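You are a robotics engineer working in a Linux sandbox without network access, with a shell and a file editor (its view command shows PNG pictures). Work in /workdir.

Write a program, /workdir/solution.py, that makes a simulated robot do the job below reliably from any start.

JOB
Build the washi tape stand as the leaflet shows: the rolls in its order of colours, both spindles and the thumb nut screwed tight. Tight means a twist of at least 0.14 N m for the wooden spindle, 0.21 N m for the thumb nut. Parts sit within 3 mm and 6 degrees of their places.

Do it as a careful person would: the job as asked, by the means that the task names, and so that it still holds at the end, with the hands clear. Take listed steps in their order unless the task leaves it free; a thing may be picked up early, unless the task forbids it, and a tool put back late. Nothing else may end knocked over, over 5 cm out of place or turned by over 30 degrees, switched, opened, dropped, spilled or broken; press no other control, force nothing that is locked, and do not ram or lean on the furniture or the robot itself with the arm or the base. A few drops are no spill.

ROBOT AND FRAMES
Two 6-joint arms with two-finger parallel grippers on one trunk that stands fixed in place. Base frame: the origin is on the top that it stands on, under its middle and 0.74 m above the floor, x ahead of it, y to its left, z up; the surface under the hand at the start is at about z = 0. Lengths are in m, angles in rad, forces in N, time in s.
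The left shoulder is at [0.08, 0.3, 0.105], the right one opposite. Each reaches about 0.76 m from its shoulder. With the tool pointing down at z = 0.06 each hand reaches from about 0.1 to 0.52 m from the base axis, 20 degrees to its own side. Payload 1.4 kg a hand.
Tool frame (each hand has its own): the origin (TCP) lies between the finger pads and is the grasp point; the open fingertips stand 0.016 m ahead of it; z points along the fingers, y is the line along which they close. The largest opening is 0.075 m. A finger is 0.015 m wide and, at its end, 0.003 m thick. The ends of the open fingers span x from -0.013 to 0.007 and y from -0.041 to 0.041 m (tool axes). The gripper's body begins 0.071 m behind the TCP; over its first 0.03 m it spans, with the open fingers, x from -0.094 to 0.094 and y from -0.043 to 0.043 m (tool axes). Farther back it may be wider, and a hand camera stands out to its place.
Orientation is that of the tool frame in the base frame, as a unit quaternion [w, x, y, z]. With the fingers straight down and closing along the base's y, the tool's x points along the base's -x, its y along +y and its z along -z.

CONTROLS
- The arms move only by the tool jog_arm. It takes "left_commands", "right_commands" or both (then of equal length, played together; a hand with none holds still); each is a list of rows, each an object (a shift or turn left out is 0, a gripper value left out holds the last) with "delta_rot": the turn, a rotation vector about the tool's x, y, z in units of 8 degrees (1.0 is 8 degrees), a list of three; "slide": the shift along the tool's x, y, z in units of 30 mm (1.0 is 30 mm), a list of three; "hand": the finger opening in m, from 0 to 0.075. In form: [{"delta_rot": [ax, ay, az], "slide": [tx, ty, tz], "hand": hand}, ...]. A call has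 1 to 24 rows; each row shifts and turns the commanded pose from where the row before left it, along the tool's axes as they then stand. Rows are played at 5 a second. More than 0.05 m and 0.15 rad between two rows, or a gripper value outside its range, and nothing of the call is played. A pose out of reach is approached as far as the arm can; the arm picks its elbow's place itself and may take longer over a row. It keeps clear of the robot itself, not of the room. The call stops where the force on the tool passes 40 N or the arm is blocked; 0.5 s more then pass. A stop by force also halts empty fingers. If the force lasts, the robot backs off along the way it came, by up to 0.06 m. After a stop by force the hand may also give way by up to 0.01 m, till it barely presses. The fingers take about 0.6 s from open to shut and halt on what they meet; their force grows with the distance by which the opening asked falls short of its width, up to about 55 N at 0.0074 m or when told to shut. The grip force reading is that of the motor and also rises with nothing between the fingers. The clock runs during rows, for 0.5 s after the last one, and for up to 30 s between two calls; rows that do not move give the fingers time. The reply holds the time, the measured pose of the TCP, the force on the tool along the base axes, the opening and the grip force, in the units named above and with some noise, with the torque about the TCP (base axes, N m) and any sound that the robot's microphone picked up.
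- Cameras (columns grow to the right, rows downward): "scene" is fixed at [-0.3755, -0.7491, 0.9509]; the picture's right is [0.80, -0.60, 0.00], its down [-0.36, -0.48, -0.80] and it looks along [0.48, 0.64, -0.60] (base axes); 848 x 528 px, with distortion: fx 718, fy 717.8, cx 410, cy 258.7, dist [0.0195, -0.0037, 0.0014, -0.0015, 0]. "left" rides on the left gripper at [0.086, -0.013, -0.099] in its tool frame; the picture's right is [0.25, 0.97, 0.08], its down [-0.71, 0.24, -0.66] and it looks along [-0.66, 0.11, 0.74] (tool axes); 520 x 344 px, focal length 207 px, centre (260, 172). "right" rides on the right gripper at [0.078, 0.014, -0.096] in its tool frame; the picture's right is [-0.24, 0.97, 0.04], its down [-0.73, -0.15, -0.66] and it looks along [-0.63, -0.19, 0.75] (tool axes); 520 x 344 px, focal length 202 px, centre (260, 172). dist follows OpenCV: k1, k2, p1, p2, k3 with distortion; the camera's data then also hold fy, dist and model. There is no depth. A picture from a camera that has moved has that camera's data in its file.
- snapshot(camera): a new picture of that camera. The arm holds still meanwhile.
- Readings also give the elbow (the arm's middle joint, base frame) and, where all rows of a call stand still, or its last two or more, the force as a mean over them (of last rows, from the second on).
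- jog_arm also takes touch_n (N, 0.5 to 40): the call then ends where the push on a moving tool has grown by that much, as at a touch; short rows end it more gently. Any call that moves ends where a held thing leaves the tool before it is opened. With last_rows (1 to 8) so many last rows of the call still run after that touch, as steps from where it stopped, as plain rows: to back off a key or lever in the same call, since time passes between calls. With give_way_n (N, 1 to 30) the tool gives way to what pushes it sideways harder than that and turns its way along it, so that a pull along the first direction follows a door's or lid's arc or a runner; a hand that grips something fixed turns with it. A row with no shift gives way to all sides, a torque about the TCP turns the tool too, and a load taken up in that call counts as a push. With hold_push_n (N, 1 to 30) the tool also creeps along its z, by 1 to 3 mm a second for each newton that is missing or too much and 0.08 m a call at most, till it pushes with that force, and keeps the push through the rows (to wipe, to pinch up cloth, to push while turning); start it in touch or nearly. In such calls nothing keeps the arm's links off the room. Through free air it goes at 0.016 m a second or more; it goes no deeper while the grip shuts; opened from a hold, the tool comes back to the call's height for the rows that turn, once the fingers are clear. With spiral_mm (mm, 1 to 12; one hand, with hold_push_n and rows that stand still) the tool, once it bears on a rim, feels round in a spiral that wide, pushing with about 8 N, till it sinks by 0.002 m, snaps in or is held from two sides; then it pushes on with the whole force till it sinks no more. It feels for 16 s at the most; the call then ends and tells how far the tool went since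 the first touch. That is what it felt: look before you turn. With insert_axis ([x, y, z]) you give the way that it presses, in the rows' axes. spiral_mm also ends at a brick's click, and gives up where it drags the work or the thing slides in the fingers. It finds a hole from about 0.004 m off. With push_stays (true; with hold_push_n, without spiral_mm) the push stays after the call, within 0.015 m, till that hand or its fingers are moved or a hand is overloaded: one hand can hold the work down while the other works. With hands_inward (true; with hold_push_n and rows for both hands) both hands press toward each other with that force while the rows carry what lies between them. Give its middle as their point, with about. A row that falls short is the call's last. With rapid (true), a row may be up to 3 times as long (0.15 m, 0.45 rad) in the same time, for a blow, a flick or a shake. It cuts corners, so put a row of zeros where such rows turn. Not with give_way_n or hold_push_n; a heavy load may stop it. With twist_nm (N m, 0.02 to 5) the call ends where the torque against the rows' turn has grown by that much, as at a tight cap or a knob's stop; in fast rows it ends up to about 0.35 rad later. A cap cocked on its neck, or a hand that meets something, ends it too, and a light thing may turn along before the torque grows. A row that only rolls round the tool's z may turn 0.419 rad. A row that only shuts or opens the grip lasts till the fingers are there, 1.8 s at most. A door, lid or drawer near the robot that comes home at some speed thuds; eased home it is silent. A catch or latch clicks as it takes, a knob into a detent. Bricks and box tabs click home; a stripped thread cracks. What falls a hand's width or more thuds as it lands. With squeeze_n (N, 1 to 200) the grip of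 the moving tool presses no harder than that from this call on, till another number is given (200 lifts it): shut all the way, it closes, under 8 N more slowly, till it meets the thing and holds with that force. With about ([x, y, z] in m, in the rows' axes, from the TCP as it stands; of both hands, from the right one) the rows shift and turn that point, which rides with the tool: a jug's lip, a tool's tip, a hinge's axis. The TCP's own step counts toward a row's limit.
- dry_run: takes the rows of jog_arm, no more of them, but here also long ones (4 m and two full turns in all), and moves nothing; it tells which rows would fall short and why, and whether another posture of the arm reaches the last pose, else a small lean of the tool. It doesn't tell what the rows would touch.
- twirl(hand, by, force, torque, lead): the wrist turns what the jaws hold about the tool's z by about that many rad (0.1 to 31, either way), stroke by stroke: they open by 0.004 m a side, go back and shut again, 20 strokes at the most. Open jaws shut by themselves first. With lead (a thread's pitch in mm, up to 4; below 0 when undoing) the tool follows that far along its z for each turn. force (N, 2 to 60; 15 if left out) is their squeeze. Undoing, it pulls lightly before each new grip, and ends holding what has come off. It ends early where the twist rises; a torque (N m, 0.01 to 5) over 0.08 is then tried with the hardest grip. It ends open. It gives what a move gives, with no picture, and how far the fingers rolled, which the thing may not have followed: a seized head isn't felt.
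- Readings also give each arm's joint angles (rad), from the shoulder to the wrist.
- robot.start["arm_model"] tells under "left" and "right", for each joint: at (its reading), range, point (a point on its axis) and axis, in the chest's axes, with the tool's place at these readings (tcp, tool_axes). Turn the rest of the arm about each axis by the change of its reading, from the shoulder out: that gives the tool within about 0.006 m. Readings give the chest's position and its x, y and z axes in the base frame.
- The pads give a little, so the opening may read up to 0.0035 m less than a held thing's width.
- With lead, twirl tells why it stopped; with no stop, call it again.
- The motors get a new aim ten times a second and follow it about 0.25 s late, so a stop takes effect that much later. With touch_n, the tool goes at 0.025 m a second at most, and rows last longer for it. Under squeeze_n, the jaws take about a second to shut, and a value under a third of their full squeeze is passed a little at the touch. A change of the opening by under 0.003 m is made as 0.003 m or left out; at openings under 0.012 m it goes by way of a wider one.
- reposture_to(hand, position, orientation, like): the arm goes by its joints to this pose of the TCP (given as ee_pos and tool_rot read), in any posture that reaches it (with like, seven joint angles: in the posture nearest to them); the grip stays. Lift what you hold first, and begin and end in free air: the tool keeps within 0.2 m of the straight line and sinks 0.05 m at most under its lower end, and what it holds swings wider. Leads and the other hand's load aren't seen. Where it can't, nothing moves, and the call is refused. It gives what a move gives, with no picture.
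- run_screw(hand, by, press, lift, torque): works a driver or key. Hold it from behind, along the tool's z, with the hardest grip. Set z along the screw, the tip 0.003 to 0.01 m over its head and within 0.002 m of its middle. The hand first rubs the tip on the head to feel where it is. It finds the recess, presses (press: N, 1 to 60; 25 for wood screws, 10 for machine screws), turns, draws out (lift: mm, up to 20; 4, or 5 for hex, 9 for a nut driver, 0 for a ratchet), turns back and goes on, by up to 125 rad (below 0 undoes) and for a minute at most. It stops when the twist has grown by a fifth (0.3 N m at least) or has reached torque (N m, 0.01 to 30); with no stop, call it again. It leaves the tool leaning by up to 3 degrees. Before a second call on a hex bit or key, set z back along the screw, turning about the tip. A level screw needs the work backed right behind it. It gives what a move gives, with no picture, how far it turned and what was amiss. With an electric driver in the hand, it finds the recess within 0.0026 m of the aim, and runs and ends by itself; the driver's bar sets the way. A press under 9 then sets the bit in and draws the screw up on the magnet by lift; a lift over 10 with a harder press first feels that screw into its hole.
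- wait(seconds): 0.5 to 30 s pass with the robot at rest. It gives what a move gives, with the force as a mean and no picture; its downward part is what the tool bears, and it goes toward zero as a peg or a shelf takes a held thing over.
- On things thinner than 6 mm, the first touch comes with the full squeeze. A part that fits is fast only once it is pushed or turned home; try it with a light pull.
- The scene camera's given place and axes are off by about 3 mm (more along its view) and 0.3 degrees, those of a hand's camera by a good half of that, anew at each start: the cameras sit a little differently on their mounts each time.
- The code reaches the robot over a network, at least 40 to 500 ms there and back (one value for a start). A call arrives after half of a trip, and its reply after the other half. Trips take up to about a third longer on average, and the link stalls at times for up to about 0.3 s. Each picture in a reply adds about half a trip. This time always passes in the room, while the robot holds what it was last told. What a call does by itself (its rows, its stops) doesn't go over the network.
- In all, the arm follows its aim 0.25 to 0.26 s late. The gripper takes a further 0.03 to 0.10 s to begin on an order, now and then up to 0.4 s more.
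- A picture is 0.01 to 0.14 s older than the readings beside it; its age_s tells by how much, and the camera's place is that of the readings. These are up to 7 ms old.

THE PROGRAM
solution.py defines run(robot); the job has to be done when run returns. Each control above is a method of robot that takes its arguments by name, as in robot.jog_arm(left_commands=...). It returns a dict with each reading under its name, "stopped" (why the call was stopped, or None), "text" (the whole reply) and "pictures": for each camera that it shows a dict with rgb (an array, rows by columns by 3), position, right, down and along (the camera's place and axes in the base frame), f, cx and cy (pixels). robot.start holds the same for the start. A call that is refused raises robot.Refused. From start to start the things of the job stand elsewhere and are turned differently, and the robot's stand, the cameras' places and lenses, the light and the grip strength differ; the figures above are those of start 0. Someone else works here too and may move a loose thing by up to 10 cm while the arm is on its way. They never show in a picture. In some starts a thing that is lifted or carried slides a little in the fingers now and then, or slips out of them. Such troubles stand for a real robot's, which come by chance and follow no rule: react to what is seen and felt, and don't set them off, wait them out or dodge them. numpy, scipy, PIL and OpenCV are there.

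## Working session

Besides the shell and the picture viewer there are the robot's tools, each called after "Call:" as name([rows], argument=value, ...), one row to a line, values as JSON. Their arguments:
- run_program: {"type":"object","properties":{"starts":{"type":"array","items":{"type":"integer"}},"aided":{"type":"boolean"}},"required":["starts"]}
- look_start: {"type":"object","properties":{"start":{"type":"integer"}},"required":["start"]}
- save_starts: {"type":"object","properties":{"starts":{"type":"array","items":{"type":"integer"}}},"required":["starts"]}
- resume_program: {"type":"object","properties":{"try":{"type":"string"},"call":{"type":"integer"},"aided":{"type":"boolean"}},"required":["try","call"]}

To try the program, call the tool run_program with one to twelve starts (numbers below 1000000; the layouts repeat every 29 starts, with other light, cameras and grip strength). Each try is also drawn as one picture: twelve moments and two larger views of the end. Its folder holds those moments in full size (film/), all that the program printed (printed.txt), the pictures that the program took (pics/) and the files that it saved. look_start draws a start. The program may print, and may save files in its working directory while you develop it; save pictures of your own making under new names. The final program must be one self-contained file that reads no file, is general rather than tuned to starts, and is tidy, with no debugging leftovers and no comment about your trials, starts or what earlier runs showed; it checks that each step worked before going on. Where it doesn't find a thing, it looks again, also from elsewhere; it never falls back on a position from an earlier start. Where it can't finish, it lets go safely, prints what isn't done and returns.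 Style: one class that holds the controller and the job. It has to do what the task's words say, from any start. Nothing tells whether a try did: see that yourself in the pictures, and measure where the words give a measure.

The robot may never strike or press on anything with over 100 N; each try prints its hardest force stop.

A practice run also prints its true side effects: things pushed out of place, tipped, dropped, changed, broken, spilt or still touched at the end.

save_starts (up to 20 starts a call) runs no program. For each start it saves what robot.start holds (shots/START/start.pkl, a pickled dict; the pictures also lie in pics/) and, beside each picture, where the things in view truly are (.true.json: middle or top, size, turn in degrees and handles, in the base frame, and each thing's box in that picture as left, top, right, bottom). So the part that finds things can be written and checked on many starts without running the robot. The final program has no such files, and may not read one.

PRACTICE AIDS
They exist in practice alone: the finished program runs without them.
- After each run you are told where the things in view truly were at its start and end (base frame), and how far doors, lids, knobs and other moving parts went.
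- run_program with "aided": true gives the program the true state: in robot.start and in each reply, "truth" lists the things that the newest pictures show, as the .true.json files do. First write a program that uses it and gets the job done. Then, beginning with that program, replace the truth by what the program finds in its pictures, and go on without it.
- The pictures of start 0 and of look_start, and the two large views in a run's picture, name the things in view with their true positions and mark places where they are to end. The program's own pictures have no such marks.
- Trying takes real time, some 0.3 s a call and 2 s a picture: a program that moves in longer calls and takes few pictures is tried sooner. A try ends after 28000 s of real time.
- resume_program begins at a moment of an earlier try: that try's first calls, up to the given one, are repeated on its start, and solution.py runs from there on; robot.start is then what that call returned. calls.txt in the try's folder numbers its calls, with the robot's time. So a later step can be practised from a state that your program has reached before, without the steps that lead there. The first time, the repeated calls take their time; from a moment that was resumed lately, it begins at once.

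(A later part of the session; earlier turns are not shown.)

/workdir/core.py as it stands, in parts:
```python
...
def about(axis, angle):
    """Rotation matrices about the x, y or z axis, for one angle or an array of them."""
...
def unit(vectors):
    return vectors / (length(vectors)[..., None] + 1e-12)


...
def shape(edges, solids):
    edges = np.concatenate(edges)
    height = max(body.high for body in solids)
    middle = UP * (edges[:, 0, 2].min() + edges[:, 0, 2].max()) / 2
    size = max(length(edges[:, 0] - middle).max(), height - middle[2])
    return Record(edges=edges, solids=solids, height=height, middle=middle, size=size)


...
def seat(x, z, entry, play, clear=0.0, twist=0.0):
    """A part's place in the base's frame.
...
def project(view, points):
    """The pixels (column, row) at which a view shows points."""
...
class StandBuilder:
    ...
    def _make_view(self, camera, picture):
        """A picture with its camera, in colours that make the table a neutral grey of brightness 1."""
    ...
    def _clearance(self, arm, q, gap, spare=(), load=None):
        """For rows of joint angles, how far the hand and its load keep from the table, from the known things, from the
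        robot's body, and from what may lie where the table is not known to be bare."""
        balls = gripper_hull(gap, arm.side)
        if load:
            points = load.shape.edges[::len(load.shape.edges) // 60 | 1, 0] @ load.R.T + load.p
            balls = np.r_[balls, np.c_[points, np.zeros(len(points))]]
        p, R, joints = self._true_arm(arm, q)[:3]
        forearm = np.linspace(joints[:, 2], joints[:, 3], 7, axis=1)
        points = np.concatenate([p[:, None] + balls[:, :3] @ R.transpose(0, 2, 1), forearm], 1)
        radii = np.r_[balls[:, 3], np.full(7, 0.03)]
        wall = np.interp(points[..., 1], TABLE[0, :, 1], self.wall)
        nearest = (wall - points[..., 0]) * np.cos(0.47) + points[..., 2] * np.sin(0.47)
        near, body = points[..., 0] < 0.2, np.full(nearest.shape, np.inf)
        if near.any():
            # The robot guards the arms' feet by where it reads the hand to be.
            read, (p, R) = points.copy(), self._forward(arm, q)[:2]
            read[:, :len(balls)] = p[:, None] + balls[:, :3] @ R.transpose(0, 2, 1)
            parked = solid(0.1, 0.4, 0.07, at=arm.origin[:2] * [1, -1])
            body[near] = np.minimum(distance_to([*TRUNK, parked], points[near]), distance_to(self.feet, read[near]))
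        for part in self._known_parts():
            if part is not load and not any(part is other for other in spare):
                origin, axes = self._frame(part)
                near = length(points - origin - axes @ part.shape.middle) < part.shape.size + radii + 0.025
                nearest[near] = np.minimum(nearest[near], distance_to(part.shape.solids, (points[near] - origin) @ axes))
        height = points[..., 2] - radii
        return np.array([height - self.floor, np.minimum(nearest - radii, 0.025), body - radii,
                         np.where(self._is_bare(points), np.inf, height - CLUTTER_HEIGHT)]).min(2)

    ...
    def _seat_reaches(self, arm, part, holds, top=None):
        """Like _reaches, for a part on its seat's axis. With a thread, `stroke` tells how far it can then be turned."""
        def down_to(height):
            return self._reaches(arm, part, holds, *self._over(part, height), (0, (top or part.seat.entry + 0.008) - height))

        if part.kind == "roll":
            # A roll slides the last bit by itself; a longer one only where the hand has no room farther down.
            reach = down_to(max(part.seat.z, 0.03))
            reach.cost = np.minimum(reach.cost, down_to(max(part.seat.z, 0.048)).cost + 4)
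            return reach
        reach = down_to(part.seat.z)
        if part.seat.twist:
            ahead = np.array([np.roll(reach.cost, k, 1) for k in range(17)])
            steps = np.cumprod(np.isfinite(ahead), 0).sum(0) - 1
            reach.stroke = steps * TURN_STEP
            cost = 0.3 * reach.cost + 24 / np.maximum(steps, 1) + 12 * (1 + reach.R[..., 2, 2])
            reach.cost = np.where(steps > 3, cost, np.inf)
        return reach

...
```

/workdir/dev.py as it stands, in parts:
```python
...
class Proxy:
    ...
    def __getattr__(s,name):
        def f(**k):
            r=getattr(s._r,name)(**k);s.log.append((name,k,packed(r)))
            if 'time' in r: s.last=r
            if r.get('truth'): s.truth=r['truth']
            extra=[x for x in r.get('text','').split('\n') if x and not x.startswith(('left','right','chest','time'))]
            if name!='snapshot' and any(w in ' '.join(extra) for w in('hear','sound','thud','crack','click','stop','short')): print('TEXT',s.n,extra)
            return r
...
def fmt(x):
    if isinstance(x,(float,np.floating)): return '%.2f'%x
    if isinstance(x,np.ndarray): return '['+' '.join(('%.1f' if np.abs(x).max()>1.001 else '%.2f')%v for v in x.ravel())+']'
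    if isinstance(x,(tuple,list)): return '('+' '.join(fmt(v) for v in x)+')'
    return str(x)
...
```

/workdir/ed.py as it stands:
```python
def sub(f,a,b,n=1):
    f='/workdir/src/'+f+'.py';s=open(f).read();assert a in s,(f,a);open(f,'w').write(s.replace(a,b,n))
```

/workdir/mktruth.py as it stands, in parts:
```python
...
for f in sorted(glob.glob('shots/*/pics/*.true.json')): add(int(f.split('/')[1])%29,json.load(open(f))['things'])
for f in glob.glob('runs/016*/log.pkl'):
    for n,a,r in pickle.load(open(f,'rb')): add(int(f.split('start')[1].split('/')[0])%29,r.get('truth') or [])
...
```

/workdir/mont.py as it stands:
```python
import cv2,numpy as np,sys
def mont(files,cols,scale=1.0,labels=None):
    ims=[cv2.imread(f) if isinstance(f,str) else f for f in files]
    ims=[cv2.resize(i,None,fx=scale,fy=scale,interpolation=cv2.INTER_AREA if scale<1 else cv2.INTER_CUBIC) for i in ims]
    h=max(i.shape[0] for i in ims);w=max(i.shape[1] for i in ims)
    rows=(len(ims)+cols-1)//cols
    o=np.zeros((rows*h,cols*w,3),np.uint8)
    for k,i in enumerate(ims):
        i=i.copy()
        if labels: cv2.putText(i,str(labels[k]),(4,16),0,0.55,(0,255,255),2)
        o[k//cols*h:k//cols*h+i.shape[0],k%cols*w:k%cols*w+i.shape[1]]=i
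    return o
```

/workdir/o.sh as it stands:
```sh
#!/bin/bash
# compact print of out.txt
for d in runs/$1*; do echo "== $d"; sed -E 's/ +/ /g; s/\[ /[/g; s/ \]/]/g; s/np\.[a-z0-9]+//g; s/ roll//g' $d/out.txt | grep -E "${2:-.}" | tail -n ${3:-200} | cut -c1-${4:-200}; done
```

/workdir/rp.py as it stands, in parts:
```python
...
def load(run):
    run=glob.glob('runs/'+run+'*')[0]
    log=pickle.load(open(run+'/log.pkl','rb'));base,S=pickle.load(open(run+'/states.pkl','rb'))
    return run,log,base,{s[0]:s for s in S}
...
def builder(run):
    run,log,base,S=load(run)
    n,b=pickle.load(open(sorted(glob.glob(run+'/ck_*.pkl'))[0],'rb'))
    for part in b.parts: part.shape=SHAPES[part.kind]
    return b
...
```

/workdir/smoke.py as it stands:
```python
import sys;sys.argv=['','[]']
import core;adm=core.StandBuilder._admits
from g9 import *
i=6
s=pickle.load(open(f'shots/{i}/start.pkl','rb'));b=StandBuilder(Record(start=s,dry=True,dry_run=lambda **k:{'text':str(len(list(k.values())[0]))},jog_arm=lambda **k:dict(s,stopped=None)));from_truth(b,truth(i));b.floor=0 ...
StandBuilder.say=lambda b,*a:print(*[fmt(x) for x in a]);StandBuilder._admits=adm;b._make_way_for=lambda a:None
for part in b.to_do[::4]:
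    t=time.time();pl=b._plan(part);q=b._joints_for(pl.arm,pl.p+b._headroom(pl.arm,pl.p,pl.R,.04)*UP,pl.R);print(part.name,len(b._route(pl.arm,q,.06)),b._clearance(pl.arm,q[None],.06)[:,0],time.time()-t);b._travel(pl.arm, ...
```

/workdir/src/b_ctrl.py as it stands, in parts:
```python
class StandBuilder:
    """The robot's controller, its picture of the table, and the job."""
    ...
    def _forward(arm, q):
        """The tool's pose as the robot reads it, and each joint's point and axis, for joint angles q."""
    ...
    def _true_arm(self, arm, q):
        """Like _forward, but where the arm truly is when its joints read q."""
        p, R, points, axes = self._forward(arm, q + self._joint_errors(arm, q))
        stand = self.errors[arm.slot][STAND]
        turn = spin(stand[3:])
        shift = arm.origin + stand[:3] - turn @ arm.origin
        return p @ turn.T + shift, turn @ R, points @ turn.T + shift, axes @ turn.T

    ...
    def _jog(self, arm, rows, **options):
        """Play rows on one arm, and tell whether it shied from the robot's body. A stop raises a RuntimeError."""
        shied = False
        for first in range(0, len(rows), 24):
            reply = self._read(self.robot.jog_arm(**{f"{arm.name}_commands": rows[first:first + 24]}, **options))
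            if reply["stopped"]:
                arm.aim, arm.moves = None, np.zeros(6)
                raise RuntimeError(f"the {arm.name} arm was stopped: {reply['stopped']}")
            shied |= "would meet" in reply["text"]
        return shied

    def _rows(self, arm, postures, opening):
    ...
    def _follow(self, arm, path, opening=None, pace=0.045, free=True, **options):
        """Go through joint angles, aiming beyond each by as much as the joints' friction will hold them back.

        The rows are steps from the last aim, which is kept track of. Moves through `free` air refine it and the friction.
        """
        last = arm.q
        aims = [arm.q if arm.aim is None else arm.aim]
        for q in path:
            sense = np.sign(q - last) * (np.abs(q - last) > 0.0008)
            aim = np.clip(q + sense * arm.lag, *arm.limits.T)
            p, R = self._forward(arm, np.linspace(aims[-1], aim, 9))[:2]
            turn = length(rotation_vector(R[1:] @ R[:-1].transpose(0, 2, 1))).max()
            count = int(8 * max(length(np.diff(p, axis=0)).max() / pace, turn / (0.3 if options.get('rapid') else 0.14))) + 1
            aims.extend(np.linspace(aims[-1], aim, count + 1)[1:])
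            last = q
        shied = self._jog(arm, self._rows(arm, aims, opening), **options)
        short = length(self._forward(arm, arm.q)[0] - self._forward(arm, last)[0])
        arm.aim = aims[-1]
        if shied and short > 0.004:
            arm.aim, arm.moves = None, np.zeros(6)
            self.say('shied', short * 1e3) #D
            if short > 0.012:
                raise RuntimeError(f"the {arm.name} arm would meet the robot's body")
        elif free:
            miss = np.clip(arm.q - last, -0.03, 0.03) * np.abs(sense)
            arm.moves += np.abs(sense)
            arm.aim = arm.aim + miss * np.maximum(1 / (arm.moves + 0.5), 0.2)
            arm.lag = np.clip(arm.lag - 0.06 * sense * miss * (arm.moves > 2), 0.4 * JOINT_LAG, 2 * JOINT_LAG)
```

```bash
cd /workdir && cp final.py tmp/final_031.py && ./o.sh 031 'SETBACK|tight route|shied|TEXT|stop |tightened|MEM|Gave|built' 40 190; for d in runs/031*; do echo $d $(awk '/== STEP/{if(n)printf "%s ",c; n=1;c=0} /lined up/{c++} END{print c}' $d/out.txt); done
```

```text
== runs/031_start145
TEXT 178 ['stopped in row 4 (left hand): the torque grew by the amount asked; the commanded pose is now the measured one']
#178 357s stop stopped in row 4 (left hand): the torque grew by the amount asked; the commanded pose is now t
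#184 364s tightened [0.25 0.23 0.50]
TEXT 303 ['stopped in row 3 (left hand): the torque grew by the amount asked; the commanded pose is now the measured one']
#303 608s stop stopped in row 3 (left hand): the torque grew by the amount asked; the commanded pose is now t
#313 620s tightened [0.17 0.14 0.20 0.21 0.20 0.29 0.55]
TEXT 634 ['stopped in row 22 (left hand): the torque grew by the amount asked; the commanded pose is now the measured one']
#634 1108s stop stopped in row 22 (left hand): the torque grew by the amount asked; the commanded pose is now 
#643 1120s tightened [0.23 0.23 0.28 0.34 0.42 0.55]
The stand is built.
MEM 253 CPU 60
== runs/031_start149
TEXT 151 ['stopped in row 19 (left hand): the torque grew by the amount asked; the commanded pose is now the measured one']
#151 279s stop stopped in row 19 (left hand): the torque grew by the amount asked; the commanded pose is now 
#160 288s tightened [0.20 0.21 0.27 0.25 0.33 0.35]
TEXT 285 ['stopped in row 3 (left hand): the torque grew by the amount asked; the commanded pose is now the measured one']
#285 510s stop stopped in row 3 (left hand): the torque grew by the amount asked; the commanded pose is now t
#293 519s tightened [0.18 0.24 0.25 0.31 0.54]
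TEXT 603 ['stopped in row 12 (left hand): the torque grew by the amount asked; the commanded pose is now the measured one']
#603 901s stop stopped in row 12 (left hand): the torque grew by the amount asked; the commanded pose is now 
#615 914s tightened [0.29 0.30 0.40 0.35 0.22 0.22 0.30 0.36 0.44]
The stand is built.
MEM 335 CPU 55
== runs/031_start180
TEXT 191 ['stopped in row 4 (left hand): the torque grew by the amount asked; the commanded pose is now the measured one']
#191 361s stop stopped in row 4 (left hand): the torque grew by the amount asked; the commanded pose is now t
#198 369s tightened [0.25 0.24 0.37 0.57]
TEXT 213 ['heard: thud', 'stopped in row 5 (right hand): the held thing left the tool; the commanded pose is now the measured one']
#213 396s SETBACK RuntimeError('the right arm was stopped: stopped in row 5 (right hand): the held thing left the tool; the commanded pose is now the measured one')
#354 672s tightened [0.24 0.26 0.24 0.34 0.47]
TEXT 669 ['stopped in row 3 (left hand): the torque grew by the amount asked; the commanded pose is now the measured one']
#669 1116s stop stopped in row 3 (left hand): the torque grew by the amount asked; the commanded pose is now t
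#678 1127s tightened [0.14 0.19 0.29 0.38 0.34 0.41]
The stand is built.
MEM 413 CPU 80
== runs/031_start185
TEXT 187 ['stopped in row 3 (left hand): the torque grew by the amount asked; the commanded pose is now the measured one']
#187 344s stop stopped in row 3 (left hand): the torque grew by the amount asked; the commanded pose is now t
#196 353s tightened [0.21 0.22 0.23 0.34 0.29 0.39]
TEXT 334 ['stopped in row 4 (left hand): the torque grew by the amount asked; the commanded pose is now the measured one']
#334 582s stop stopped in row 4 (left hand): the torque grew by the amount asked; the commanded pose is now t
#341 589s tightened [0.30 0.20 0.22 0.51]
TEXT 663 ['stopped in row 24 (left hand): the torque grew by the amount asked; the commanded pose is now the measured one']
#663 976s stop stopped in row 24 (left hand): the torque grew by the amount asked; the commanded pose is now 
#674 988s tightened [0.23 0.28 0.20 0.36 0.28 0.34 0.42 0.48]
The stand is built.
MEM 422 CPU 67
== runs/031_start188
TEXT 662 ['stops so far: 1, the hardest at 40 N']
TEXT 664 ['stops so far: 1, the hardest at 40 N']
TEXT 665 ['stops so far: 1, the hardest at 40 N']
TEXT 666 ['stops so far: 1, the hardest at 40 N']
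TEXT 667 ['stops so far: 1, the hardest at 40 N']
TEXT 669 ['stops so far: 1, the hardest at 40 N']
TEXT 670 ['stops so far: 1, the hardest at 40 N']
TEXT 671 ['stops so far: 1, the hardest at 40 N']
TEXT 672 ['stops so far: 1, the hardest at 40 N']
TEXT 674 ['stops so far: 1, the hardest at 40 N']
TEXT 675 ['stops so far: 1, the hardest at 40 N']
TEXT 676 ['stops so far: 1, the hardest at 40 N']
TEXT 677 ['stops so far: 1, the hardest at 40 N']
TEXT 678 ['stops so far: 1, the hardest at 40 N']
TEXT 680 ['stops so far: 1, the hardest at 40 N']
TEXT 681 ['stops so far: 1, the hardest at 40 N']
TEXT 682 ['stops so far: 1, the hardest at 40 N']
TEXT 683 ['stops so far: 1, the hardest at 40 N']
TEXT 684 ['stops so far: 1, the hardest at 40 N']
TEXT 686 ['stops so far: 1, the hardest at 40 N']
TEXT 687 ['stops so far: 1, the hardest at 40 N']
TEXT 688 ['stops so far: 1, the hardest at 40 N']
TEXT 689 ['stops so far: 1, the hardest at 40 N']
TEXT 690 ['stops so far: 1, the hardest at 40 N']
TEXT 692 ['stops so far: 1, the hardest at 40 N']
TEXT 693 ['stops so far: 1, the hardest at 40 N', 'stopped in row 3 (left hand): the torque grew by the amount asked; the commanded pose is now the measured one']
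#693 1255s stop stopped in row 3 (left hand): the torque grew by the amount asked; the commanded pose is now t
TEXT 694 ['stops so far: 1, the hardest at 40 N']
TEXT 695 ['stops so far: 1, the hardest at 40 N']
TEXT 696 ['stops so far: 1, the hardest at 40 N']
TEXT 697 ['stops so far: 1, the hardest at 40 N']
TEXT 698 ['stops so far: 1, the hardest at 40 N']
TEXT 699 ['stops so far: 1, the hardest at 40 N']
TEXT 700 ['stops so far: 1, the hardest at 40 N']
#700 1264s tightened [0.21 0.33 0.44 0.49]
TEXT 701 ['stops so far: 1, the hardest at 40 N']
TEXT 702 ['stops so far: 1, the hardest at 40 N']
The stand is built.
TEXT 704 ['stops so far: 1, the hardest at 40 N']
MEM 320 CPU 87
== runs/031_start200
TEXT 126 ['stopped in row 13 (left hand): the torque grew by the amount asked; the commanded pose is now the measured one']
#126 259s stop stopped in row 13 (left hand): the torque grew by the amount asked; the commanded pose is now 
#133 266s tightened [0.17 0.26 0.19 0.47]
#250 491s tightened [0.18 0.28 0.26 0.29 0.35]
#557 894s not tightened [0.20 0.14 0.27 0.32 0.24 0.21 0.12 0.23 0.32 0.36]
TEXT 562 ['stopped in row 3 (left hand): the torque grew by the amount asked; the commanded pose is now the measured one']
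#562 902s stop stopped in row 3 (left hand): the torque grew by the amount asked; the commanded pose is now t
#568 909s tightened [0.24 0.36 0.46]
The stand is built.
MEM 255 CPU 53
== runs/031_start201
TEXT 169 ['stopped in row 3 (left hand): the torque grew by the amount asked; the commanded pose is now the measured one']
#169 353s stop stopped in row 3 (left hand): the torque grew by the amount asked; the commanded pose is now t
#175 360s tightened [0.32 0.28 0.36]
TEXT 302 ['stopped in row 3 (left hand): the torque grew by the amount asked; the commanded pose is now the measured one']
#302 610s stop stopped in row 3 (left hand): the torque grew by the amount asked; the commanded pose is now t
#309 618s tightened [0.24 0.26 0.29 0.56]
#558 922s SETBACK RuntimeError('the thumb nut sits badly in the jaws')
TEXT 740 ['stopped in row 12 (left hand): the torque grew by the amount asked; the commanded pose is now the measured one']
#740 1222s stop stopped in row 12 (left hand): the torque grew by the amount asked; the commanded pose is now 
#751 1235s tightened [0.16 0.24 0.27 0.27 0.25 0.38 0.40 0.39]
The stand is built.
MEM 305 CPU 68
== runs/031_start202
TEXT 150 ['stopped in row 3 (right hand): the torque grew by the amount asked; the commanded pose is now the measured one']
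#150 344s stop stopped in row 3 (right hand): the torque grew by the amount asked; the commanded pose is now
#157 354s tightened [0.22 0.28 0.21 0.45]
#163 372s SETBACK RuntimeError('the right spindle is not where it was')
TEXT 276 ['stopped in row 4 (left hand): the torque grew by the amount asked; the commanded pose is now the measured one']
#276 611s stop stopped in row 4 (left hand): the torque grew by the amount asked; the commanded pose is now t
#283 620s tightened [0.17 0.27 0.20 0.42]
TEXT 606 ['stopped in row 3 (left hand): the torque grew by the amount asked; the commanded pose is now the measured one']
#606 1170s stop stopped in row 3 (left hand): the torque grew by the amount asked; the commanded pose is now t
#613 1181s tightened [0.25 0.31 0.41 0.56]
The stand is built.
MEM 308 CPU 66
runs/031_start145 1 1 1 1 1 1 1 1 1 1 1 1 1
runs/031_start149 1 1 1 1 1 1 1 1 1 1 1 1 1
runs/031_start180 1 1 1 1 1 1 1 1 1 1 1 1 1
runs/031_start185 1 1 1 1 1 1 1 1 1 1 1 1 1
runs/031_start188 1 1 1 1 1 1 1 1 1 1 1 1 1
runs/031_start200 1 1 1 1 1 1 1 1 1 1 1 1 1
runs/031_start201 1 1 1 1 1 1 1 1 1 1 1 1 1
runs/031_start202 1 1 1 1 1 1 1 1 1 1 1 1 1
```

```bash
cd /workdir && sed -i "s/if x and not x.startswith(('left','right','chest','time'))/if x and not x.startswith(('left','right','chest','time','stops so'))/; s/if name!='snapshot' and any/if name!='snapshot' and 'torque grew' not in r.get('text','') and any/" dev.py && grep -v "^TEXT [0-9]* \['stops so far: 1, the hardest at 40 N'\]" runs/031_start188/out.txt | grep -nE 'SETBACK|tight route|shied|TEXT|bending' | cut -c1-250; grep -n -B14 -A25 'sits badly' runs/031_start201/out.txt | cut -c1-200
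```

```text
61:TEXT 162 ['stopped in row 7 (left hand): the torque grew by the amount asked; the commanded pose is now the measured one']
71:TEXT 182 ['the left forearm leant on something, up to 19 N', 'stops so far: 1, the hardest at 40 N', 'stopped in row 1 (left hand): the force on the tool passed its limit at 40 N (the readings are from after the stop); the commanded pose is now th
72:#182 368s SETBACK RuntimeError('the left arm was stopped: stopped in row 1 (left hand): the force on the tool passed its limit at 40 N (the readings are from after the 
73:TEXT 184 ['the left forearm leant on something, up to 8 N', 'stops so far: 1, the hardest at 40 N']
85:TEXT 220 ['heard: thud', 'stops so far: 1, the hardest at 40 N', 'stopped in row 19 (left hand): the held thing left the tool; the commanded pose is now the measured one']
86:#220 443s SETBACK RuntimeError('the left arm was stopped: stopped in row 19 (left hand): the held thing left the tool; the commanded pose is now the measured one')
92:TEXT 242 ['stops so far: 1, the hardest at 40 N', 'stopped in row 8 (left hand): the held thing left the tool; the commanded pose is now the measured one']
93:#242 485s SETBACK RuntimeError('the left arm was stopped: stopped in row 8 (left hand): the held thing left the tool; the commanded pose is now the measured one')
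138:TEXT 357 ['stops so far: 1, the hardest at 40 N', 'stopped in row 4 (left hand): the torque grew by the amount asked; the commanded pose is now the measured one']
344:TEXT 693 ['stops so far: 1, the hardest at 40 N', 'stopped in row 3 (left hand): the torque grew by the amount asked; the commanded pose is now the measured one']
283-#539 902s lined up 1 ([-0.0 0.1 104.5] [0.86 -0.37])
284-#540 903s first ([-0.5 -0.6 97.2] [2.8 -0.6]) [-0.30 -0.10 0.60]
285-#541 904s push 6.00 1 0.00 sunk 5.81 ([0.0 -0.8 91.4] [0.56 -0.15]) [2.5 0.1 0.5] 0.03
286-#542 905s push 6.00 1 0.00 sunk 5.39 ([-0.6 -0.9 86.0] [0.44 -0.33]) [1.3 0.0 0.1] 0.01
287-#543 906s down 81.50 ([-0.2 -0.8 84.9] [0.06 -0.08]) [0.1 0.5 1.7]
288-#544 906s  look 3 base 0.95 () held 0.84 [0.0 -0.3 16.5] [-0.68 -0.63]
289-#544 906s checked ([0.2 -0.5 85.2] [-0.18 -0.19]) 83.97
290-#547 909s  look 4 base 0.96 ()
291-#547 909s MOUNTED keeper bar [0.8 -0.3 83.9] (T [301.0 317.0 81.0] 109 0) (T [300.0 317.0 -2.0] -70 0)
292-#547 909s == STEP thumb nut
293-#547 909s plan thumb nut left cost 2.17 0.25 1.85 tilt 0.00 0 via None
294-#549 912s  look 1 base None ()
295-#551 914s  look 1 base None ()
296-#557 920s seized 26.40 [-1.1 -0.0 16.8] [0.4 -1.9 1.5]
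297:#558 922s SETBACK RuntimeError('the thumb nut sits badly in the jaws')
298-#560 923s  look 1 base None () held 0.92 [-1.0 0.0 17.8] [0.72 -0.02]
299-#563 927s set down [267.4 40.6 -1.2] [0.00 -0.01 1.00] [1.5 0.1 7.1]
300-#575 948s find thumb nut 4 1.08 [267.9 40.5 -0.0] [0.00 0.00 1.00]
301-#575 948s plan thumb nut left cost 2.14 0.25 1.87 tilt 0.00 0 via None
302-#577 952s  look 1 base None ()
303-#579 954s  look 1 base None ()
304-#583 958s seized 26.70 [-1.7 0.0 18.6] [0.60 0.20 0.40]
305-#586 965s  look 4 base 0.94 () held 0.84 [-2.0 -0.4 20.0] [-0.78 0.06]
306-#588 967s  look 4 base 0.97 () held 0.79 [-2.0 -0.1 19.9] [-1.0 0.2]
307-#592 971s lined up 4 ([-0.3 -0.2 103.9] [0.29 0.24])
308-#593 972s first ([-0.3 -0.9 98.3] [1.9 0.6]) [-2.4 -0.2 1.2]
309-#595 981s push 3.00 36 0.00 sunk 0.93 ([-1.3 -0.7 97.4] [-0.03 -0.35]) [3.8 0.7 2.2] -0.11
310-#596 986s push 4.00 22 -1.57 sunk 0.57 ([-0.1 -0.6 96.8] [-0.37 0.06]) [-3.0 1.0 0.6] 0.06
311-#597 987s push -7.00 1 0.00 sunk -0.59 ([-0.2 -2.5 97.4] [1.4 0.1]) [-3.3 0.2 -6.1] -0.03
312-#598 988s screw left 0.00 75.00
313-#600 992s  look 5 base 0.97 ()
314-#603 995s  look 4 base 0.94 ()
315-#605 1000s stroke 0 1.30 z 98.03 twist 0.11 [2.1 -1.7 1.0] (T [300.0 317.0 96.0] -26 0)
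316-#608 1003s  look 4 base 0.93 ()
317-#610 1007s stroke 1 1.30 z 97.66 twist 0.09 [-0.9 -1.5 1.8] (T [300.0 317.0 96.0] -100 0)
318-#613 1010s  look 4 base 0.93 ((brass  0.25))
319-#615 1015s stroke 2 1.30 z 97.38 twist 0.04 [3.2 -0.4 1.1] (T [300.0 317.0 96.0] -174 0)
320-#618 1018s  look 4 base 0.94 ((brass  0.26))
321-#620 1022s stroke 3 1.30 z 97.16 twist 0.08 [0.70 -0.40 1.00] (T [300.0 317.0 96.0] 111 0)
322-#623 1025s  look 4 base 0.93 ((brass  0.52))
```

```bash
cd /workdir && grep -v "^TEXT [0-9]* \['stops so far: 1, the hardest at 40 N'\]" runs/031_start188/out.txt | sed -n 64,100p | cut -c1-220; python3 tx.py 031_start188 174 184 900 | cut -c1-600; cat tx.py; ls runs/031_start188 runs/031_start188/film
```

```text
#170 348s tightened [0.15 0.17 0.21 0.22 0.46]
#173 351s  look 7 base 1.00 ()
#173 351s MOUNTED left spindle [-47.6 -0.3 18.8] (T [312.0 213.0 11.0] -18 0) (T [352.0 239.0 -7.0] 33 0)
#173 351s == STEP right spindle
#173 351s plan right spindle left cost 7.20 0.68 2.16 tilt -52.00 0 via ([0.17 0.01 0.00] 1.00)
#175 360s  look 3 base None ()
#177 362s  look 4 base None ()
TEXT 182 ['the left forearm leant on something, up to 19 N', 'stops so far: 1, the hardest at 40 N', 'stopped in row 1 (left hand): the force on the tool passed its limit at 40 N (the readings are from after the stop); t
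#182 368s SETBACK RuntimeError('the left arm was stopped: stopped in row 1 (left hand): the force on the tool passed its limit at 40 N (the readings are from after the 
TEXT 184 ['the left forearm leant on something, up to 8 N', 'stops so far: 1, the hardest at 40 N']
#194 395s find right spindle 4 1.34 [118.2 106.5 14.0] [0.82 0.57 -0.00]
#194 395s plan right spindle left cost 6.92 0.37 2.17 tilt -60.00 0 via ([0.17 0.01 0.00] 1.00)
#196 403s  look 3 base None ()
#198 404s  look 3 base None ()
#203 411s seized 27.00 [41.8 -0.0 33.4] [0.60 0.50 0.20]
#206 417s  look 4 base None () held 0.98 [42.9 0.1 32.8] [-49.9 0.0]
#209 422s set down [172.8 5.5 0.2] [-0.01 0.01 1.00] [0.60 0.10 0.50]
#210 423s plan right spindle left cost 2.60 0.26 2.22 tilt 0.00 0 via None
#212 429s  look 5 base None ()
#214 431s  look 5 base None ()
#218 437s seized 26.90 [-0.7 -0.0 58.5] [-1.2 0.0 0.2]
TEXT 220 ['heard: thud', 'stops so far: 1, the hardest at 40 N', 'stopped in row 19 (left hand): the held thing left the tool; the commanded pose is now the measured one']
#220 443s SETBACK RuntimeError('the left arm was stopped: stopped in row 19 (left hand): the held thing left the tool; the commanded pose is now the measured one')
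#230 463s find right spindle 4 1.24 [412.3 121.5 14.0] [0.96 -0.28 0.00]
#230 463s plan right spindle left cost 10.14 0.64 2.26 tilt -100.00 -0.02 via ([0.20 -0.01 0.01] 0.00)
#232 471s  look 4 base None ()
#234 473s  look 4 base None ()
#240 481s seized 27.00 [30.7 0.0 2.4] [-0.10 1.00 0.10]
TEXT 242 ['stops so far: 1, the hardest at 40 N', 'stopped in row 8 (left hand): the held thing left the tool; the commanded pose is now the measured one']
#242 485s SETBACK RuntimeError('the left arm was stopped: stopped in row 8 (left hand): the held thing left the tool; the commanded pose is now the measured one')
#252 500s find right spindle 4 1.03 [215.7 -7.6 14.0] [0.83 -0.55 -0.00]
#252 500s plan right spindle right cost 7.45 0.32 2.22 tilt 60.00 0 via ([0.14 0.01 0.00] 1.00)
#256 517s  look 6 base 0.66 ()
#258 519s  look 6 base 0.90 ()
#261 523s seized 27.10 [-45.0 0.0 33.0] [-0.70 0.10 0.50]
#264 530s  look 3 base None () held 0.85 [-45.6 -0.0 32.8] [49.6 -0.2]
#267 534s set down [138.4 7.6 -0.7] [0.00 0.00 1.00] [0.1 -1.1 3.3]
174 jog_arm left 11 [0.1576, 0.152, 0.0547] [0.34 0.13 0.   2.28 1.2  1.08 0.83] 0.0418 left joints allow a turn about the tool's z of: [3.142, -1.222]
176 jog_arm left 2 [0.1614, 0.1503, 0.0298] [0.34 0.18 0.   2.33 1.07 1.07 0.83] 0.0418 left joints allow a turn about the tool's z of: [3.142, -1.222] the left forearm leant on something, up to 6 N
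178 jog_arm left 1 [0.1644, 0.1489, 0.0254] [0.34 0.18 0.   2.34 1.04 1.08 0.83] 0.0418 left joints allow a turn about the tool's z of: [3.142, -1.222] the left forearm leant on something, up to 13 N
179 jog_arm left 1 [0.1655, 0.1482, 0.0265] [0.34 0.22 0.   2.31 1.07 1.07 0.83] 0.0418 left joints allow a turn about the tool's z of: [3.142, -1.222] the left forearm leant on something, up to 22 N
180 jog_arm left 1 [0.1682, 0.1476, 0.0296] [0.34 0.26 0.   2.27 1.12 1.07 0.83] 0.0418 left joints allow a turn about the tool's z of: [3.142, -1.222] the left forearm leant on something, up to 25 N
181 jog_arm left 1 [0.1749, 0.1466, 0.0282] [0.33 0.33 0.   2.22 1.16 1.07 0.83] 0.0418 left joints allow a turn about the tool's z of: [3.142, -1.222] the left forearm leant on something, up to 27 N
182 jog_arm left 1 [0.178, 0.1454, 0.0298] [0.33 0.34 0.   2.2  1.17 1.07 0.84] 0.0418 left joints allow a turn about the tool's z of: [3.142, -1.222] the left forearm leant on something, up to 19 N stops so far: 1, the hardest at 40 N stopped in row 1 (left hand): the force on the tool passed its limit at 40 N (the readings are from after the stop); the commanded pose is now the measured one
183 jog_arm left 1 [0.178, 0.1453, 0.0298] [0.33 0.34 0.   2.2  1.17 1.07 0.84] 0.0418 left joints allow a turn about the tool's z of: [3.142, -1.222] stops so far: 1, the hardest at 40 N
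184 jog_arm left 6 [0.1768, 0.1459, 0.1153] [0.33 0.16 0.   2.04 1.52 1.07 0.84] 0.0418 left joints allow a turn about the tool's z of: [1.396, -0.175] the left forearm leant on something, up to 8 N stops so far: 1, the hardest at 40 N
import pickle,glob,sys,numpy as np
d=glob.glob('runs/'+sys.argv[1]+'*')[0]
log=pickle.load(open(d+'/log.pkl','rb'));base=pickle.load(open(d+'/states.pkl','rb'))[0]
for n in range(int(sys.argv[2]),int(sys.argv[3])+1):
    name,k,r=log[n-base]
    s='left' if 'left_commands' in k else 'right' if 'right_commands' in k else None
    extra=[x for x in r.get('text','').split('\n') if x and not x.startswith(('left_','right_','chest','time'))]
    if name=='snapshot': continue
    print(n,name,s,len(k.get(f'{s}_commands',[])),r.get(f'{s}_ee_pos'),np.round(r.get(f'{s}_joint angles',0),2),r.get(f'{s}_finger_gap'),' '.join(extra)[:int(sys.argv[4]) if len(sys.argv)>4 else 300])
runs/031_start188:
calls.txt
ck_173.pkl
ck_33.pkl
ck_367.pkl
ck_391.pkl
ck_414.pkl
ck_456.pkl
ck_479.pkl
ck_502.pkl
ck_526.pkl
ck_551.pkl
ck_572.pkl
ck_596.pkl
ck_622.pkl
film
film.png
log.pkl
out.txt
pics
printed.txt
solution.py
states.pkl

runs/031_start188/film:
00_0s.png
01_35s.png
02_98s.png
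03_146s.png
04_212s.png
05_294s.png
06_455s.png
07_636s.png
08_830s.png
09_971s.png
10_1134s.png
11_1270s.png
```

```bash
cd /workdir && cat > ln.py <<'EOF'
from rp import *
import re,collections
b=builder('031_start188');print(b.left.limits.T,b.left.origin,b.left.upper,b.left.fore,b.left.crook,b.left.wrist,b.left.tool)
C=collections.Counter()
for d in sorted(sum([glob.glob('runs/'+p+'*/log.pkl') for p in sys.argv[1].split()],[])):
    log=pickle.load(open(d,'rb'))
    for n,(name,k,r) in enumerate(log):
        if name=='dry_run': continue
        for x in r.get('text','').split('\n'):
            if x and not x.startswith(('left_','right_','chest','time')): C[re.sub(r'[-\d., ]+',' ',x)[:70]]+=1
            if 'leant' in x or 'struck' in x or 'bumped' in x:
                s='left' if 'left' in x else 'right';q=np.array(r[f'{s}_joint angles'])[[0,1,3,4,5,6]];p,R,P,A=b._forward(b.arms[s],q)
                print(d[5:-8],n,x[4:],q,'tcp',fmt(p*1e3),'j3',fmt(P[3]*1e3),'j4',fmt(P[4]*1e3))
if len(sys.argv)>2:
  for k,v in C.items(): print(v,k)
EOF
python3 ln.py '019 02[0-5] 031' 1
```

```text
[[-2.58 -1.54  0.03 -1.54  0.03 -2.06]
 [ 3.02  2.06  3.05  1.54  3.11  2.06]] [0.06 0.3  0.11] 0.2640029355897392 0.25231521951717456 0.24011977517801908 0.07399757185049634 [0.04 0.   0.17]
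021_start169 604 left forearm leant on something, up to 6 N [0.11 0.04 2.49 1.1  1.33 0.28] tcp [127.5 240.6 16.8] j3 [278.0 275.5 203.0] j4 [243.8 279.3 137.5]
021_start169 605 left forearm leant on something, up to 7 N [0.11 0.04 2.49 1.1  1.33 0.28] tcp [127.5 240.6 16.8] j3 [278.0 275.5 203.0] j4 [243.8 279.3 137.5]
021_start169 606 left forearm leant on something, up to 8 N [0.11 0.04 2.49 1.1  1.33 0.28] tcp [127.6 241.0 16.7] j3 [278.0 275.9 203.0] j4 [243.8 279.7 137.5]
021_start169 607 left forearm leant on something, up to 8 N [0.11 0.04 2.49 1.1  1.33 0.28] tcp [127.6 241.0 16.7] j3 [278.0 275.9 203.0] j4 [243.8 279.7 137.5]
021_start169 608 left forearm leant on something, up to 7 N [ 0.11 -0.06  2.42  1.26  1.33  0.28] tcp [129.7 241.0 50.1] j3 [278.7 276.3 237.5] j4 [245.0 280.0 171.7]
031_start188 176 left forearm leant on something, up to 6 N [0.34 0.18 2.33 1.07 1.07 0.83] tcp [161.2 150.3 29.8] j3 [305.6 214.5 201.3] j4 [275.4 225.1 134.6]
031_start188 178 left forearm leant on something, up to 13 N [0.34 0.18 2.34 1.04 1.07 0.83] tcp [163.9 149.1 25.3] j3 [304.7 213.7 199.6] j4 [276.0 223.9 132.2]
031_start188 179 left forearm leant on something, up to 22 N [0.34 0.22 2.31 1.07 1.07 0.83] tcp [165.5 148.1 26.5] j3 [312.6 210.7 196.3] j4 [281.5 221.7 130.1]
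031_start188 180 left forearm leant on something, up to 25 N [0.34 0.26 2.27 1.12 1.07 0.83] tcp [168.2 147.3 29.8] j3 [322.2 207.6 194.3] j4 [288.3 219.5 129.6]
031_start188 181 left forearm leant on something, up to 27 N [0.33 0.33 2.22 1.16 1.07 0.83] tcp [175.0 146.9 28.3] j3 [337.5 206.2 184.7] j4 [299.8 219.0 122.3]
031_start188 182 left forearm leant on something, up to 19 N [0.33 0.34 2.2  1.17 1.07 0.84] tcp [178.0 145.2 30.1] j3 [340.1 204.7 186.6] j4 [302.6 217.5 124.2]
031_start188 184 left forearm leant on something, up to 8 N [0.33 0.16 2.04 1.52 1.07 0.84] tcp [177.1 145.9 115.2] j3 [340.5 205.2 270.5] j4 [302.4 218.1 208.4]
15314 left joints allow a turn about the tool's z of: [ ]
3019 right joints allow a turn about the tool's z of: [ ]
5436 taken
83 stopped in row (left hand): the torque grew by the amount asked; the c
16 left hand out of reach approached as far as the arm can: row (row : th
7 stopped in row (left hand): the held thing left the tool; the commande
12 the left forearm leant on something up to N
2 stopped in row (right hand): the held thing left the tool; the command
7 stopped in row (right hand): the torque grew by the amount asked; the 
27 right hand out of reach approached as far as the arm can: row (row : t
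2 heard: thud
402 stops so far: the hardest at N
1 stopped in row (left hand): the force on the tool passed its limit at 
```

```bash
cd /workdir && cat > tmp/w1.py <<'EOF'
from rp import *
for run,ns in (('031_start188',[176,178,179,180,181,182]),('021_start169',[603,604,606])):
    b=builder('031_start188');_,log,base,S=load(run)
    T={}
    for n in range(0,ns[0]):
        for t in log[n][2].get('truth') or []:
            if 'base' in t['name']: T=t
    c=np.array(T['centre']);z=T['foot_top_z'][0];R=about('z',np.radians(T['yaw']))
    tops=[c*[1,1,0]+R@[x,0,z+h] for x,h in ((-.048,.091),(0,.1015),(.048,.091))]
    for n in ns:
        r=log[n][2]
        if 'left_joint angles' not in r: continue
        q=np.array(r['left_joint angles'])[[0,1,3,4,5,6]];p,Rt,P,A=b._forward(b.left,q)
        F=np.c_[A[4],A[3],unit(P[4]-P[3])]
        print(run,n,[fmt((t-P[4])@F*1e3) for t in tops])
s=pickle.load(open('shots/0/start.pkl','rb'));b=StandBuilder(Record(start=s))
ims=[]
for s,v in ((s,b._make_view('scene',s['pictures']['scene'])),):
    im=cv2.resize(s['pictures']['scene']['rgb'][...,::-1],None,fx=4,fy=4,interpolation=cv2.INTER_CUBIC)
    for arm in b.arms.values():
        p,R,P,A=b._forward(arm,arm.q)
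        for x in [*P,p]: cv2.circle(im,tuple((project(v,x)*4+2).astype(int).tolist()),4,(0,0,255),-1)
        for t in np.arange(-.1,.101,.02): cv2.circle(im,tuple((project(v,P[4]+t*A[4]*arm.side)*4+2).astype(int).tolist()),3,(0,255,0),-1)
        for t in np.arange(-.06,.061,.02): cv2.circle(im,tuple((project(v,P[3]+t*A[3])*4+2).astype(int).tolist()),3,(255,255,0),-1)
        u=(project(v,P[4])*4).astype(int);ims.append(im[max(u[1]-400,0):,u[0]-400:u[0]+300][:800])
cv2.imwrite('tmp/m1.jpg',np.hstack(ims))
EOF
PYTHONPATH=. python3 tmp/w1.py
```

```text
Traceback (most recent call last):
  File "/workdir/tmp/w1.py", line 1, in <module>
    from rp import *
  File "/workdir/rp.py", line 3, in <module>
    from dev import *
  File "/workdir/dev.py", line 4, in <module>
    from core import *
  File "/workdir/core.py", line 11, in <module>
    import cv2
ModuleNotFoundError: No module named 'cv2'
```

View /workdir/tmp/m1.jpg

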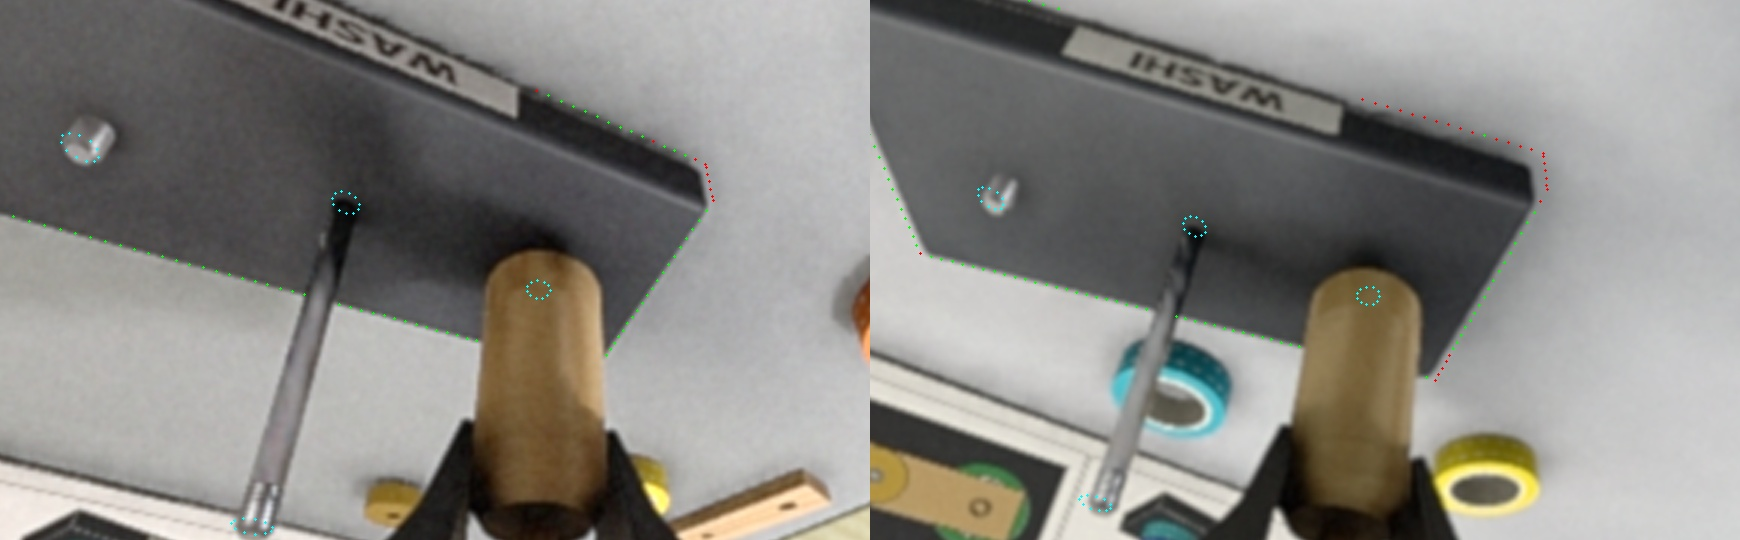

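```bash
cd /workdir && mv tmp/w1.py w1.py && python3 w1.py
```

```text
031_start188 176 ['[56.5 0.4 29.0]', '[78.5 38.4 6.8]', '[109.6 76.3 3.6]']
031_start188 178 ['[53.9 1.5 28.5]', '[76.3 39.5 6.9]', '[107.3 77.6 4.4]']
031_start188 179 ['[48.8 1.8 27.2]', '[70.2 39.8 4.8]', '[101.1 77.9 1.1]']
031_start188 180 ['[43.4 1.5 28.1]', '[63.9 39.5 4.7]', '[94.6 77.6 -0.3]']
031_start188 181 ['[31.8 -2.0 25.2]', '[51.3 35.7 0.3]', '[82.0 73.4 -6.8]']
031_start188 182 ['[30.1 -1.4 28.5]', '[49.5 36.3 3.7]', '[80.2 74.0 -3.3]']
021_start169 603 ['[57.8 117.5 27.9]', '[74.1 75.8 7.5]', '[100.1 34.2 5.8]']
021_start169 604 ['[58.2 115.9 27.6]', '[74.2 74.1 7.4]', '[100.0 32.3 5.7]']
021_start169 606 ['[58.4 115.5 27.5]', '[74.4 73.6 7.3]', '[100.0 31.7 5.7]']
```

View /workdir/tmp/m1.jpg

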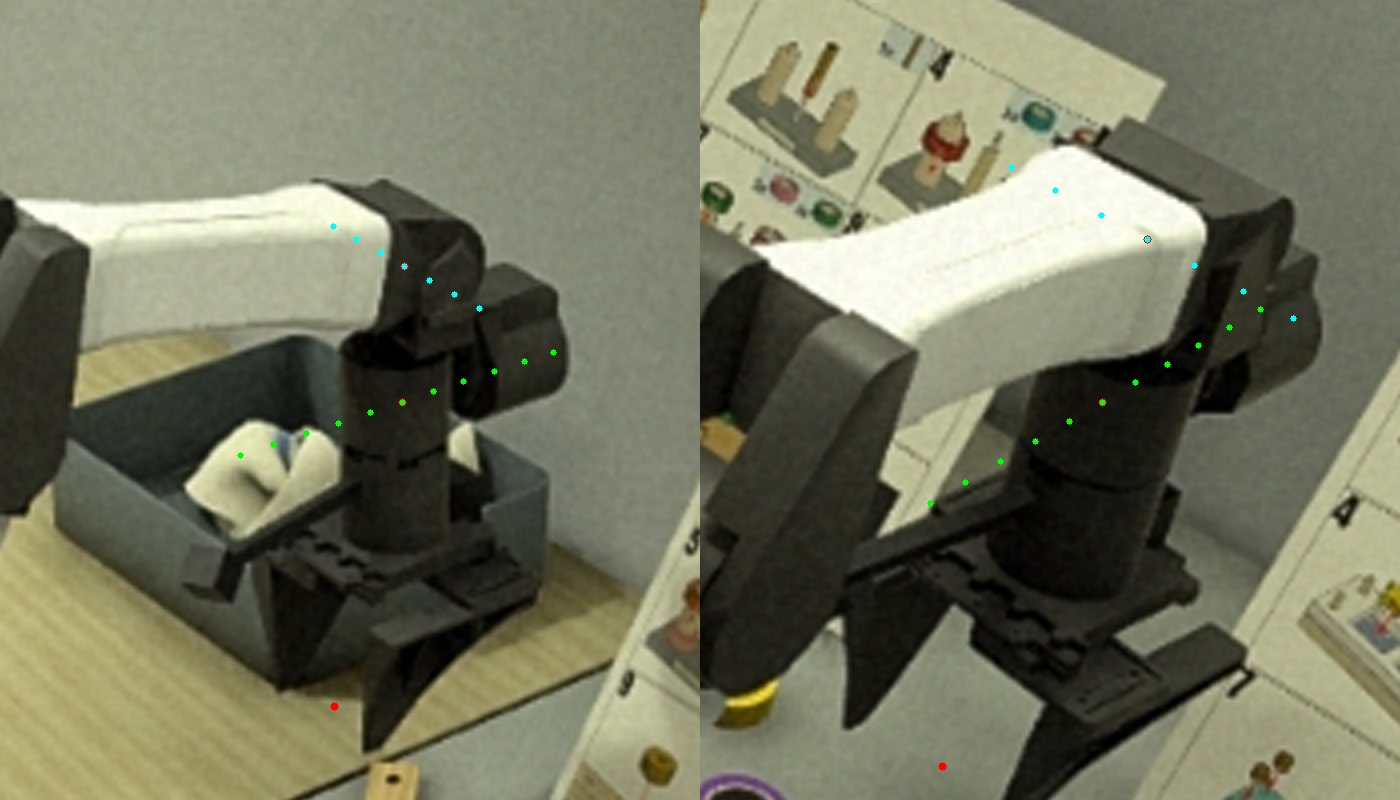

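```bash
cd /workdir && export OMP_NUM_THREADS=1 OPENBLAS_NUM_THREADS=1 && python3 - <<'EOF'
from ed import sub
sub('e_move','''        p, R, joints = self._true_arm(arm, q)[:3]
        forearm = np.linspace(joints[:, 2], joints[:, 3], 7, axis=1)
        points = np.concatenate([p[:, None] + balls[:, :3] @ R.transpose(0, 2, 1), forearm], 1)
        radii = np.r_[balls[:, 3], np.full(7, 0.03)]
''','''        p, R, joints, axes = self._true_arm(arm, q)
        wrist_motor = joints[:, 4] + 0.07 * arm.side * axes[:, 4]
        forearm = np.concatenate([np.linspace(joints[:, 2], joints[:, 3], 7, axis=1),
                                  *np.linspace(joints[:, 3:5].swapaxes(0, 1), wrist_motor, 4, axis=2)], 1)
        points = np.concatenate([p[:, None] + balls[:, :3] @ R.transpose(0, 2, 1), forearm], 1)
        radii = np.r_[balls[:, 3], np.full(forearm.shape[1], 0.04)]
''')
sub('b_ctrl','''        """Play rows on one arm, and tell whether it shied from the robot's body. A stop raises a RuntimeError."""
        shied = False
''','''        """Play rows on one arm, and give what the robot says to them. A stop raises a RuntimeError."""
        text = ""
''')
sub('b_ctrl','''            shied |= "would meet" in reply["text"]
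        return shied
''','''            text += reply["text"]
        return text
''')
sub('b_ctrl','shied = self._jog(','text = self._jog(')
sub('b_ctrl','''        if shied and short > 0.004:
''','''        if "leant on" in text:
            raise RuntimeError(f"the {arm.name} arm touched something")
        if "would meet" in text and short > 0.004:
''')
sub('h_mount','''        reach = down_to(part.seat.z)
''','''        reach = down_to(part.seat.z + 0.004 * (part.kind == "nut"))
''')
EOF
python3 build.py; python3 smoke.py; (python3 g9.py 'range(0,15)' > tmp/o1 2>&1 & python3 g9.py 'range(15,29)' > tmp/o2 2>&1; wait; cat tmp/o1 tmp/o2)
```

```text
unused own in _relative_motion
unused self in _tool_for
plan left spindle right cost 9.63 0.24 3.55 tilt 90.00 0 via ([0.32 -0.18 0.01] 0.00)
left spindle 2 [0.05 0.02 0.05  inf] 5.459643840789795
plan teal roll left cost 1.68 0.83 0.35 tilt 14.00 0 via None
teal roll 1 [0.04 0.03 0.02  inf] 0.3670082092285156
plan purple roll right cost 1.25 0.71 0.26 tilt 14.00 0 via None
bending route 79.09
purple roll 4 [0.04 0.03 0.03  inf] 1.3336195945739746
bending route 79.06
plan thumb nut left cost 2.20 0.45 1.68 tilt 7.00 0 via None
thumb nut 3 [0.04 0.03 0.03  inf] 0.34274816513061523
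0 lef:L100R45L0s119 rig:R45L7s165 yel:R35 pur:R21 thu:L7s224
1 lef:R45L7s180 rig:L90L45L0s105 gre:(25,15)L28 thu:L0s239
2 lef:R60L7s149 rig:R45L0s135 tea:(25,15)L14 thu:L7s224
3 lef:R60L21s165 rig:(2,99)R60L7s194 thu:L0s239
4 lef:(1,25)L90R45L0s135 rig:L45L0s165 red:(3,13)L0 thu:L0s224
5 lef:L45L0s165 rig:R100R45L7s180 pin:R21 thu:L0s239
6 lef:R90R45L0s105 rig:R52L7s180 tea:L21 ora:L21 thu:L7s239
7 lef:L52L0s149 rig:R100L45L0s180 red:L21 pin:L28 thu:L0s239
8 lef:L90R52L0s149 rig:(2,99)L60L7s149 kee:L7L0 thu:L0s239
9 lef:(3,47)L60L0s105 rig:R80R45L7s180 gre:L28 thu:L0s239
10 lef:L60L0s105 rig:L60L0s180 ora:L35 gre:R28 thu:L0s239
11 lef:L100R45L7s165 rig:R90R45L0s135 blu: gre:L21 thu:L0s239
12 lef:L52L0s165 rig:L90R45L7s135 ora:L21 thu:L0s239
13 lef:(3,99)L100R45L0s180 rig:L100R45L21s165 thu:L0s239
14 lef:L90R45L21s149 rig:L60L0s180 tea:R14L7 pur:L28 gre:L28 thu:L7s239
15 lef:R52L0s180 rig:L52L0s119 tea:L35 blu:L28 thu:L0s239
16 lef:L45L0s119 rig:L60L7s165 red:L35 thu:R0L7s239
17 lef:L52L0s135 rig:L52L7s165 thu:L0s239
18 lef:L52L0s165 rig:L100R45L14s149 tea:L21 ora:L28 thu:R0L14s194
19 lef:R100R52L0s119 rig:L52L0s180 ora:(14,11)L14 pin:L21 thu:L0s224
20 lef:L100L45L0s180 rig:(1,99)R52R0s165 kee:L7L0 thu:L0s239
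21 lef:R45R0s119 rig:L100R52L0s180 red:(4,22)L0 tea:R21 thu:R7s239
22 lef:L45L28s59 rig:R115L45L21s165 bra:L28 red:L28 tea:R35 ora:L28 yel:L28 gre:L28 kee:L21L21 thu:L28s105
23 lef:(1,99)L60L0s194 rig:R45R0s165 thu:L0s224
24 lef:L90R45L0s149 rig:L45L7s165 pin:L21 thu:(25,0)L7s239
25 lef:L90L52L21s180 rig:L52L0s210 red:R28 tea:R0L7 yel:L21 thu:L0s224
26 lef:L52L0s165 rig:R52L7s180 thu:L0s239
27 lef:L100R45L0s149 rig:L100R45L0s165 thu:
28 lef:L45R0s149 rig:L45L0s180 gre:L21 thu:
```

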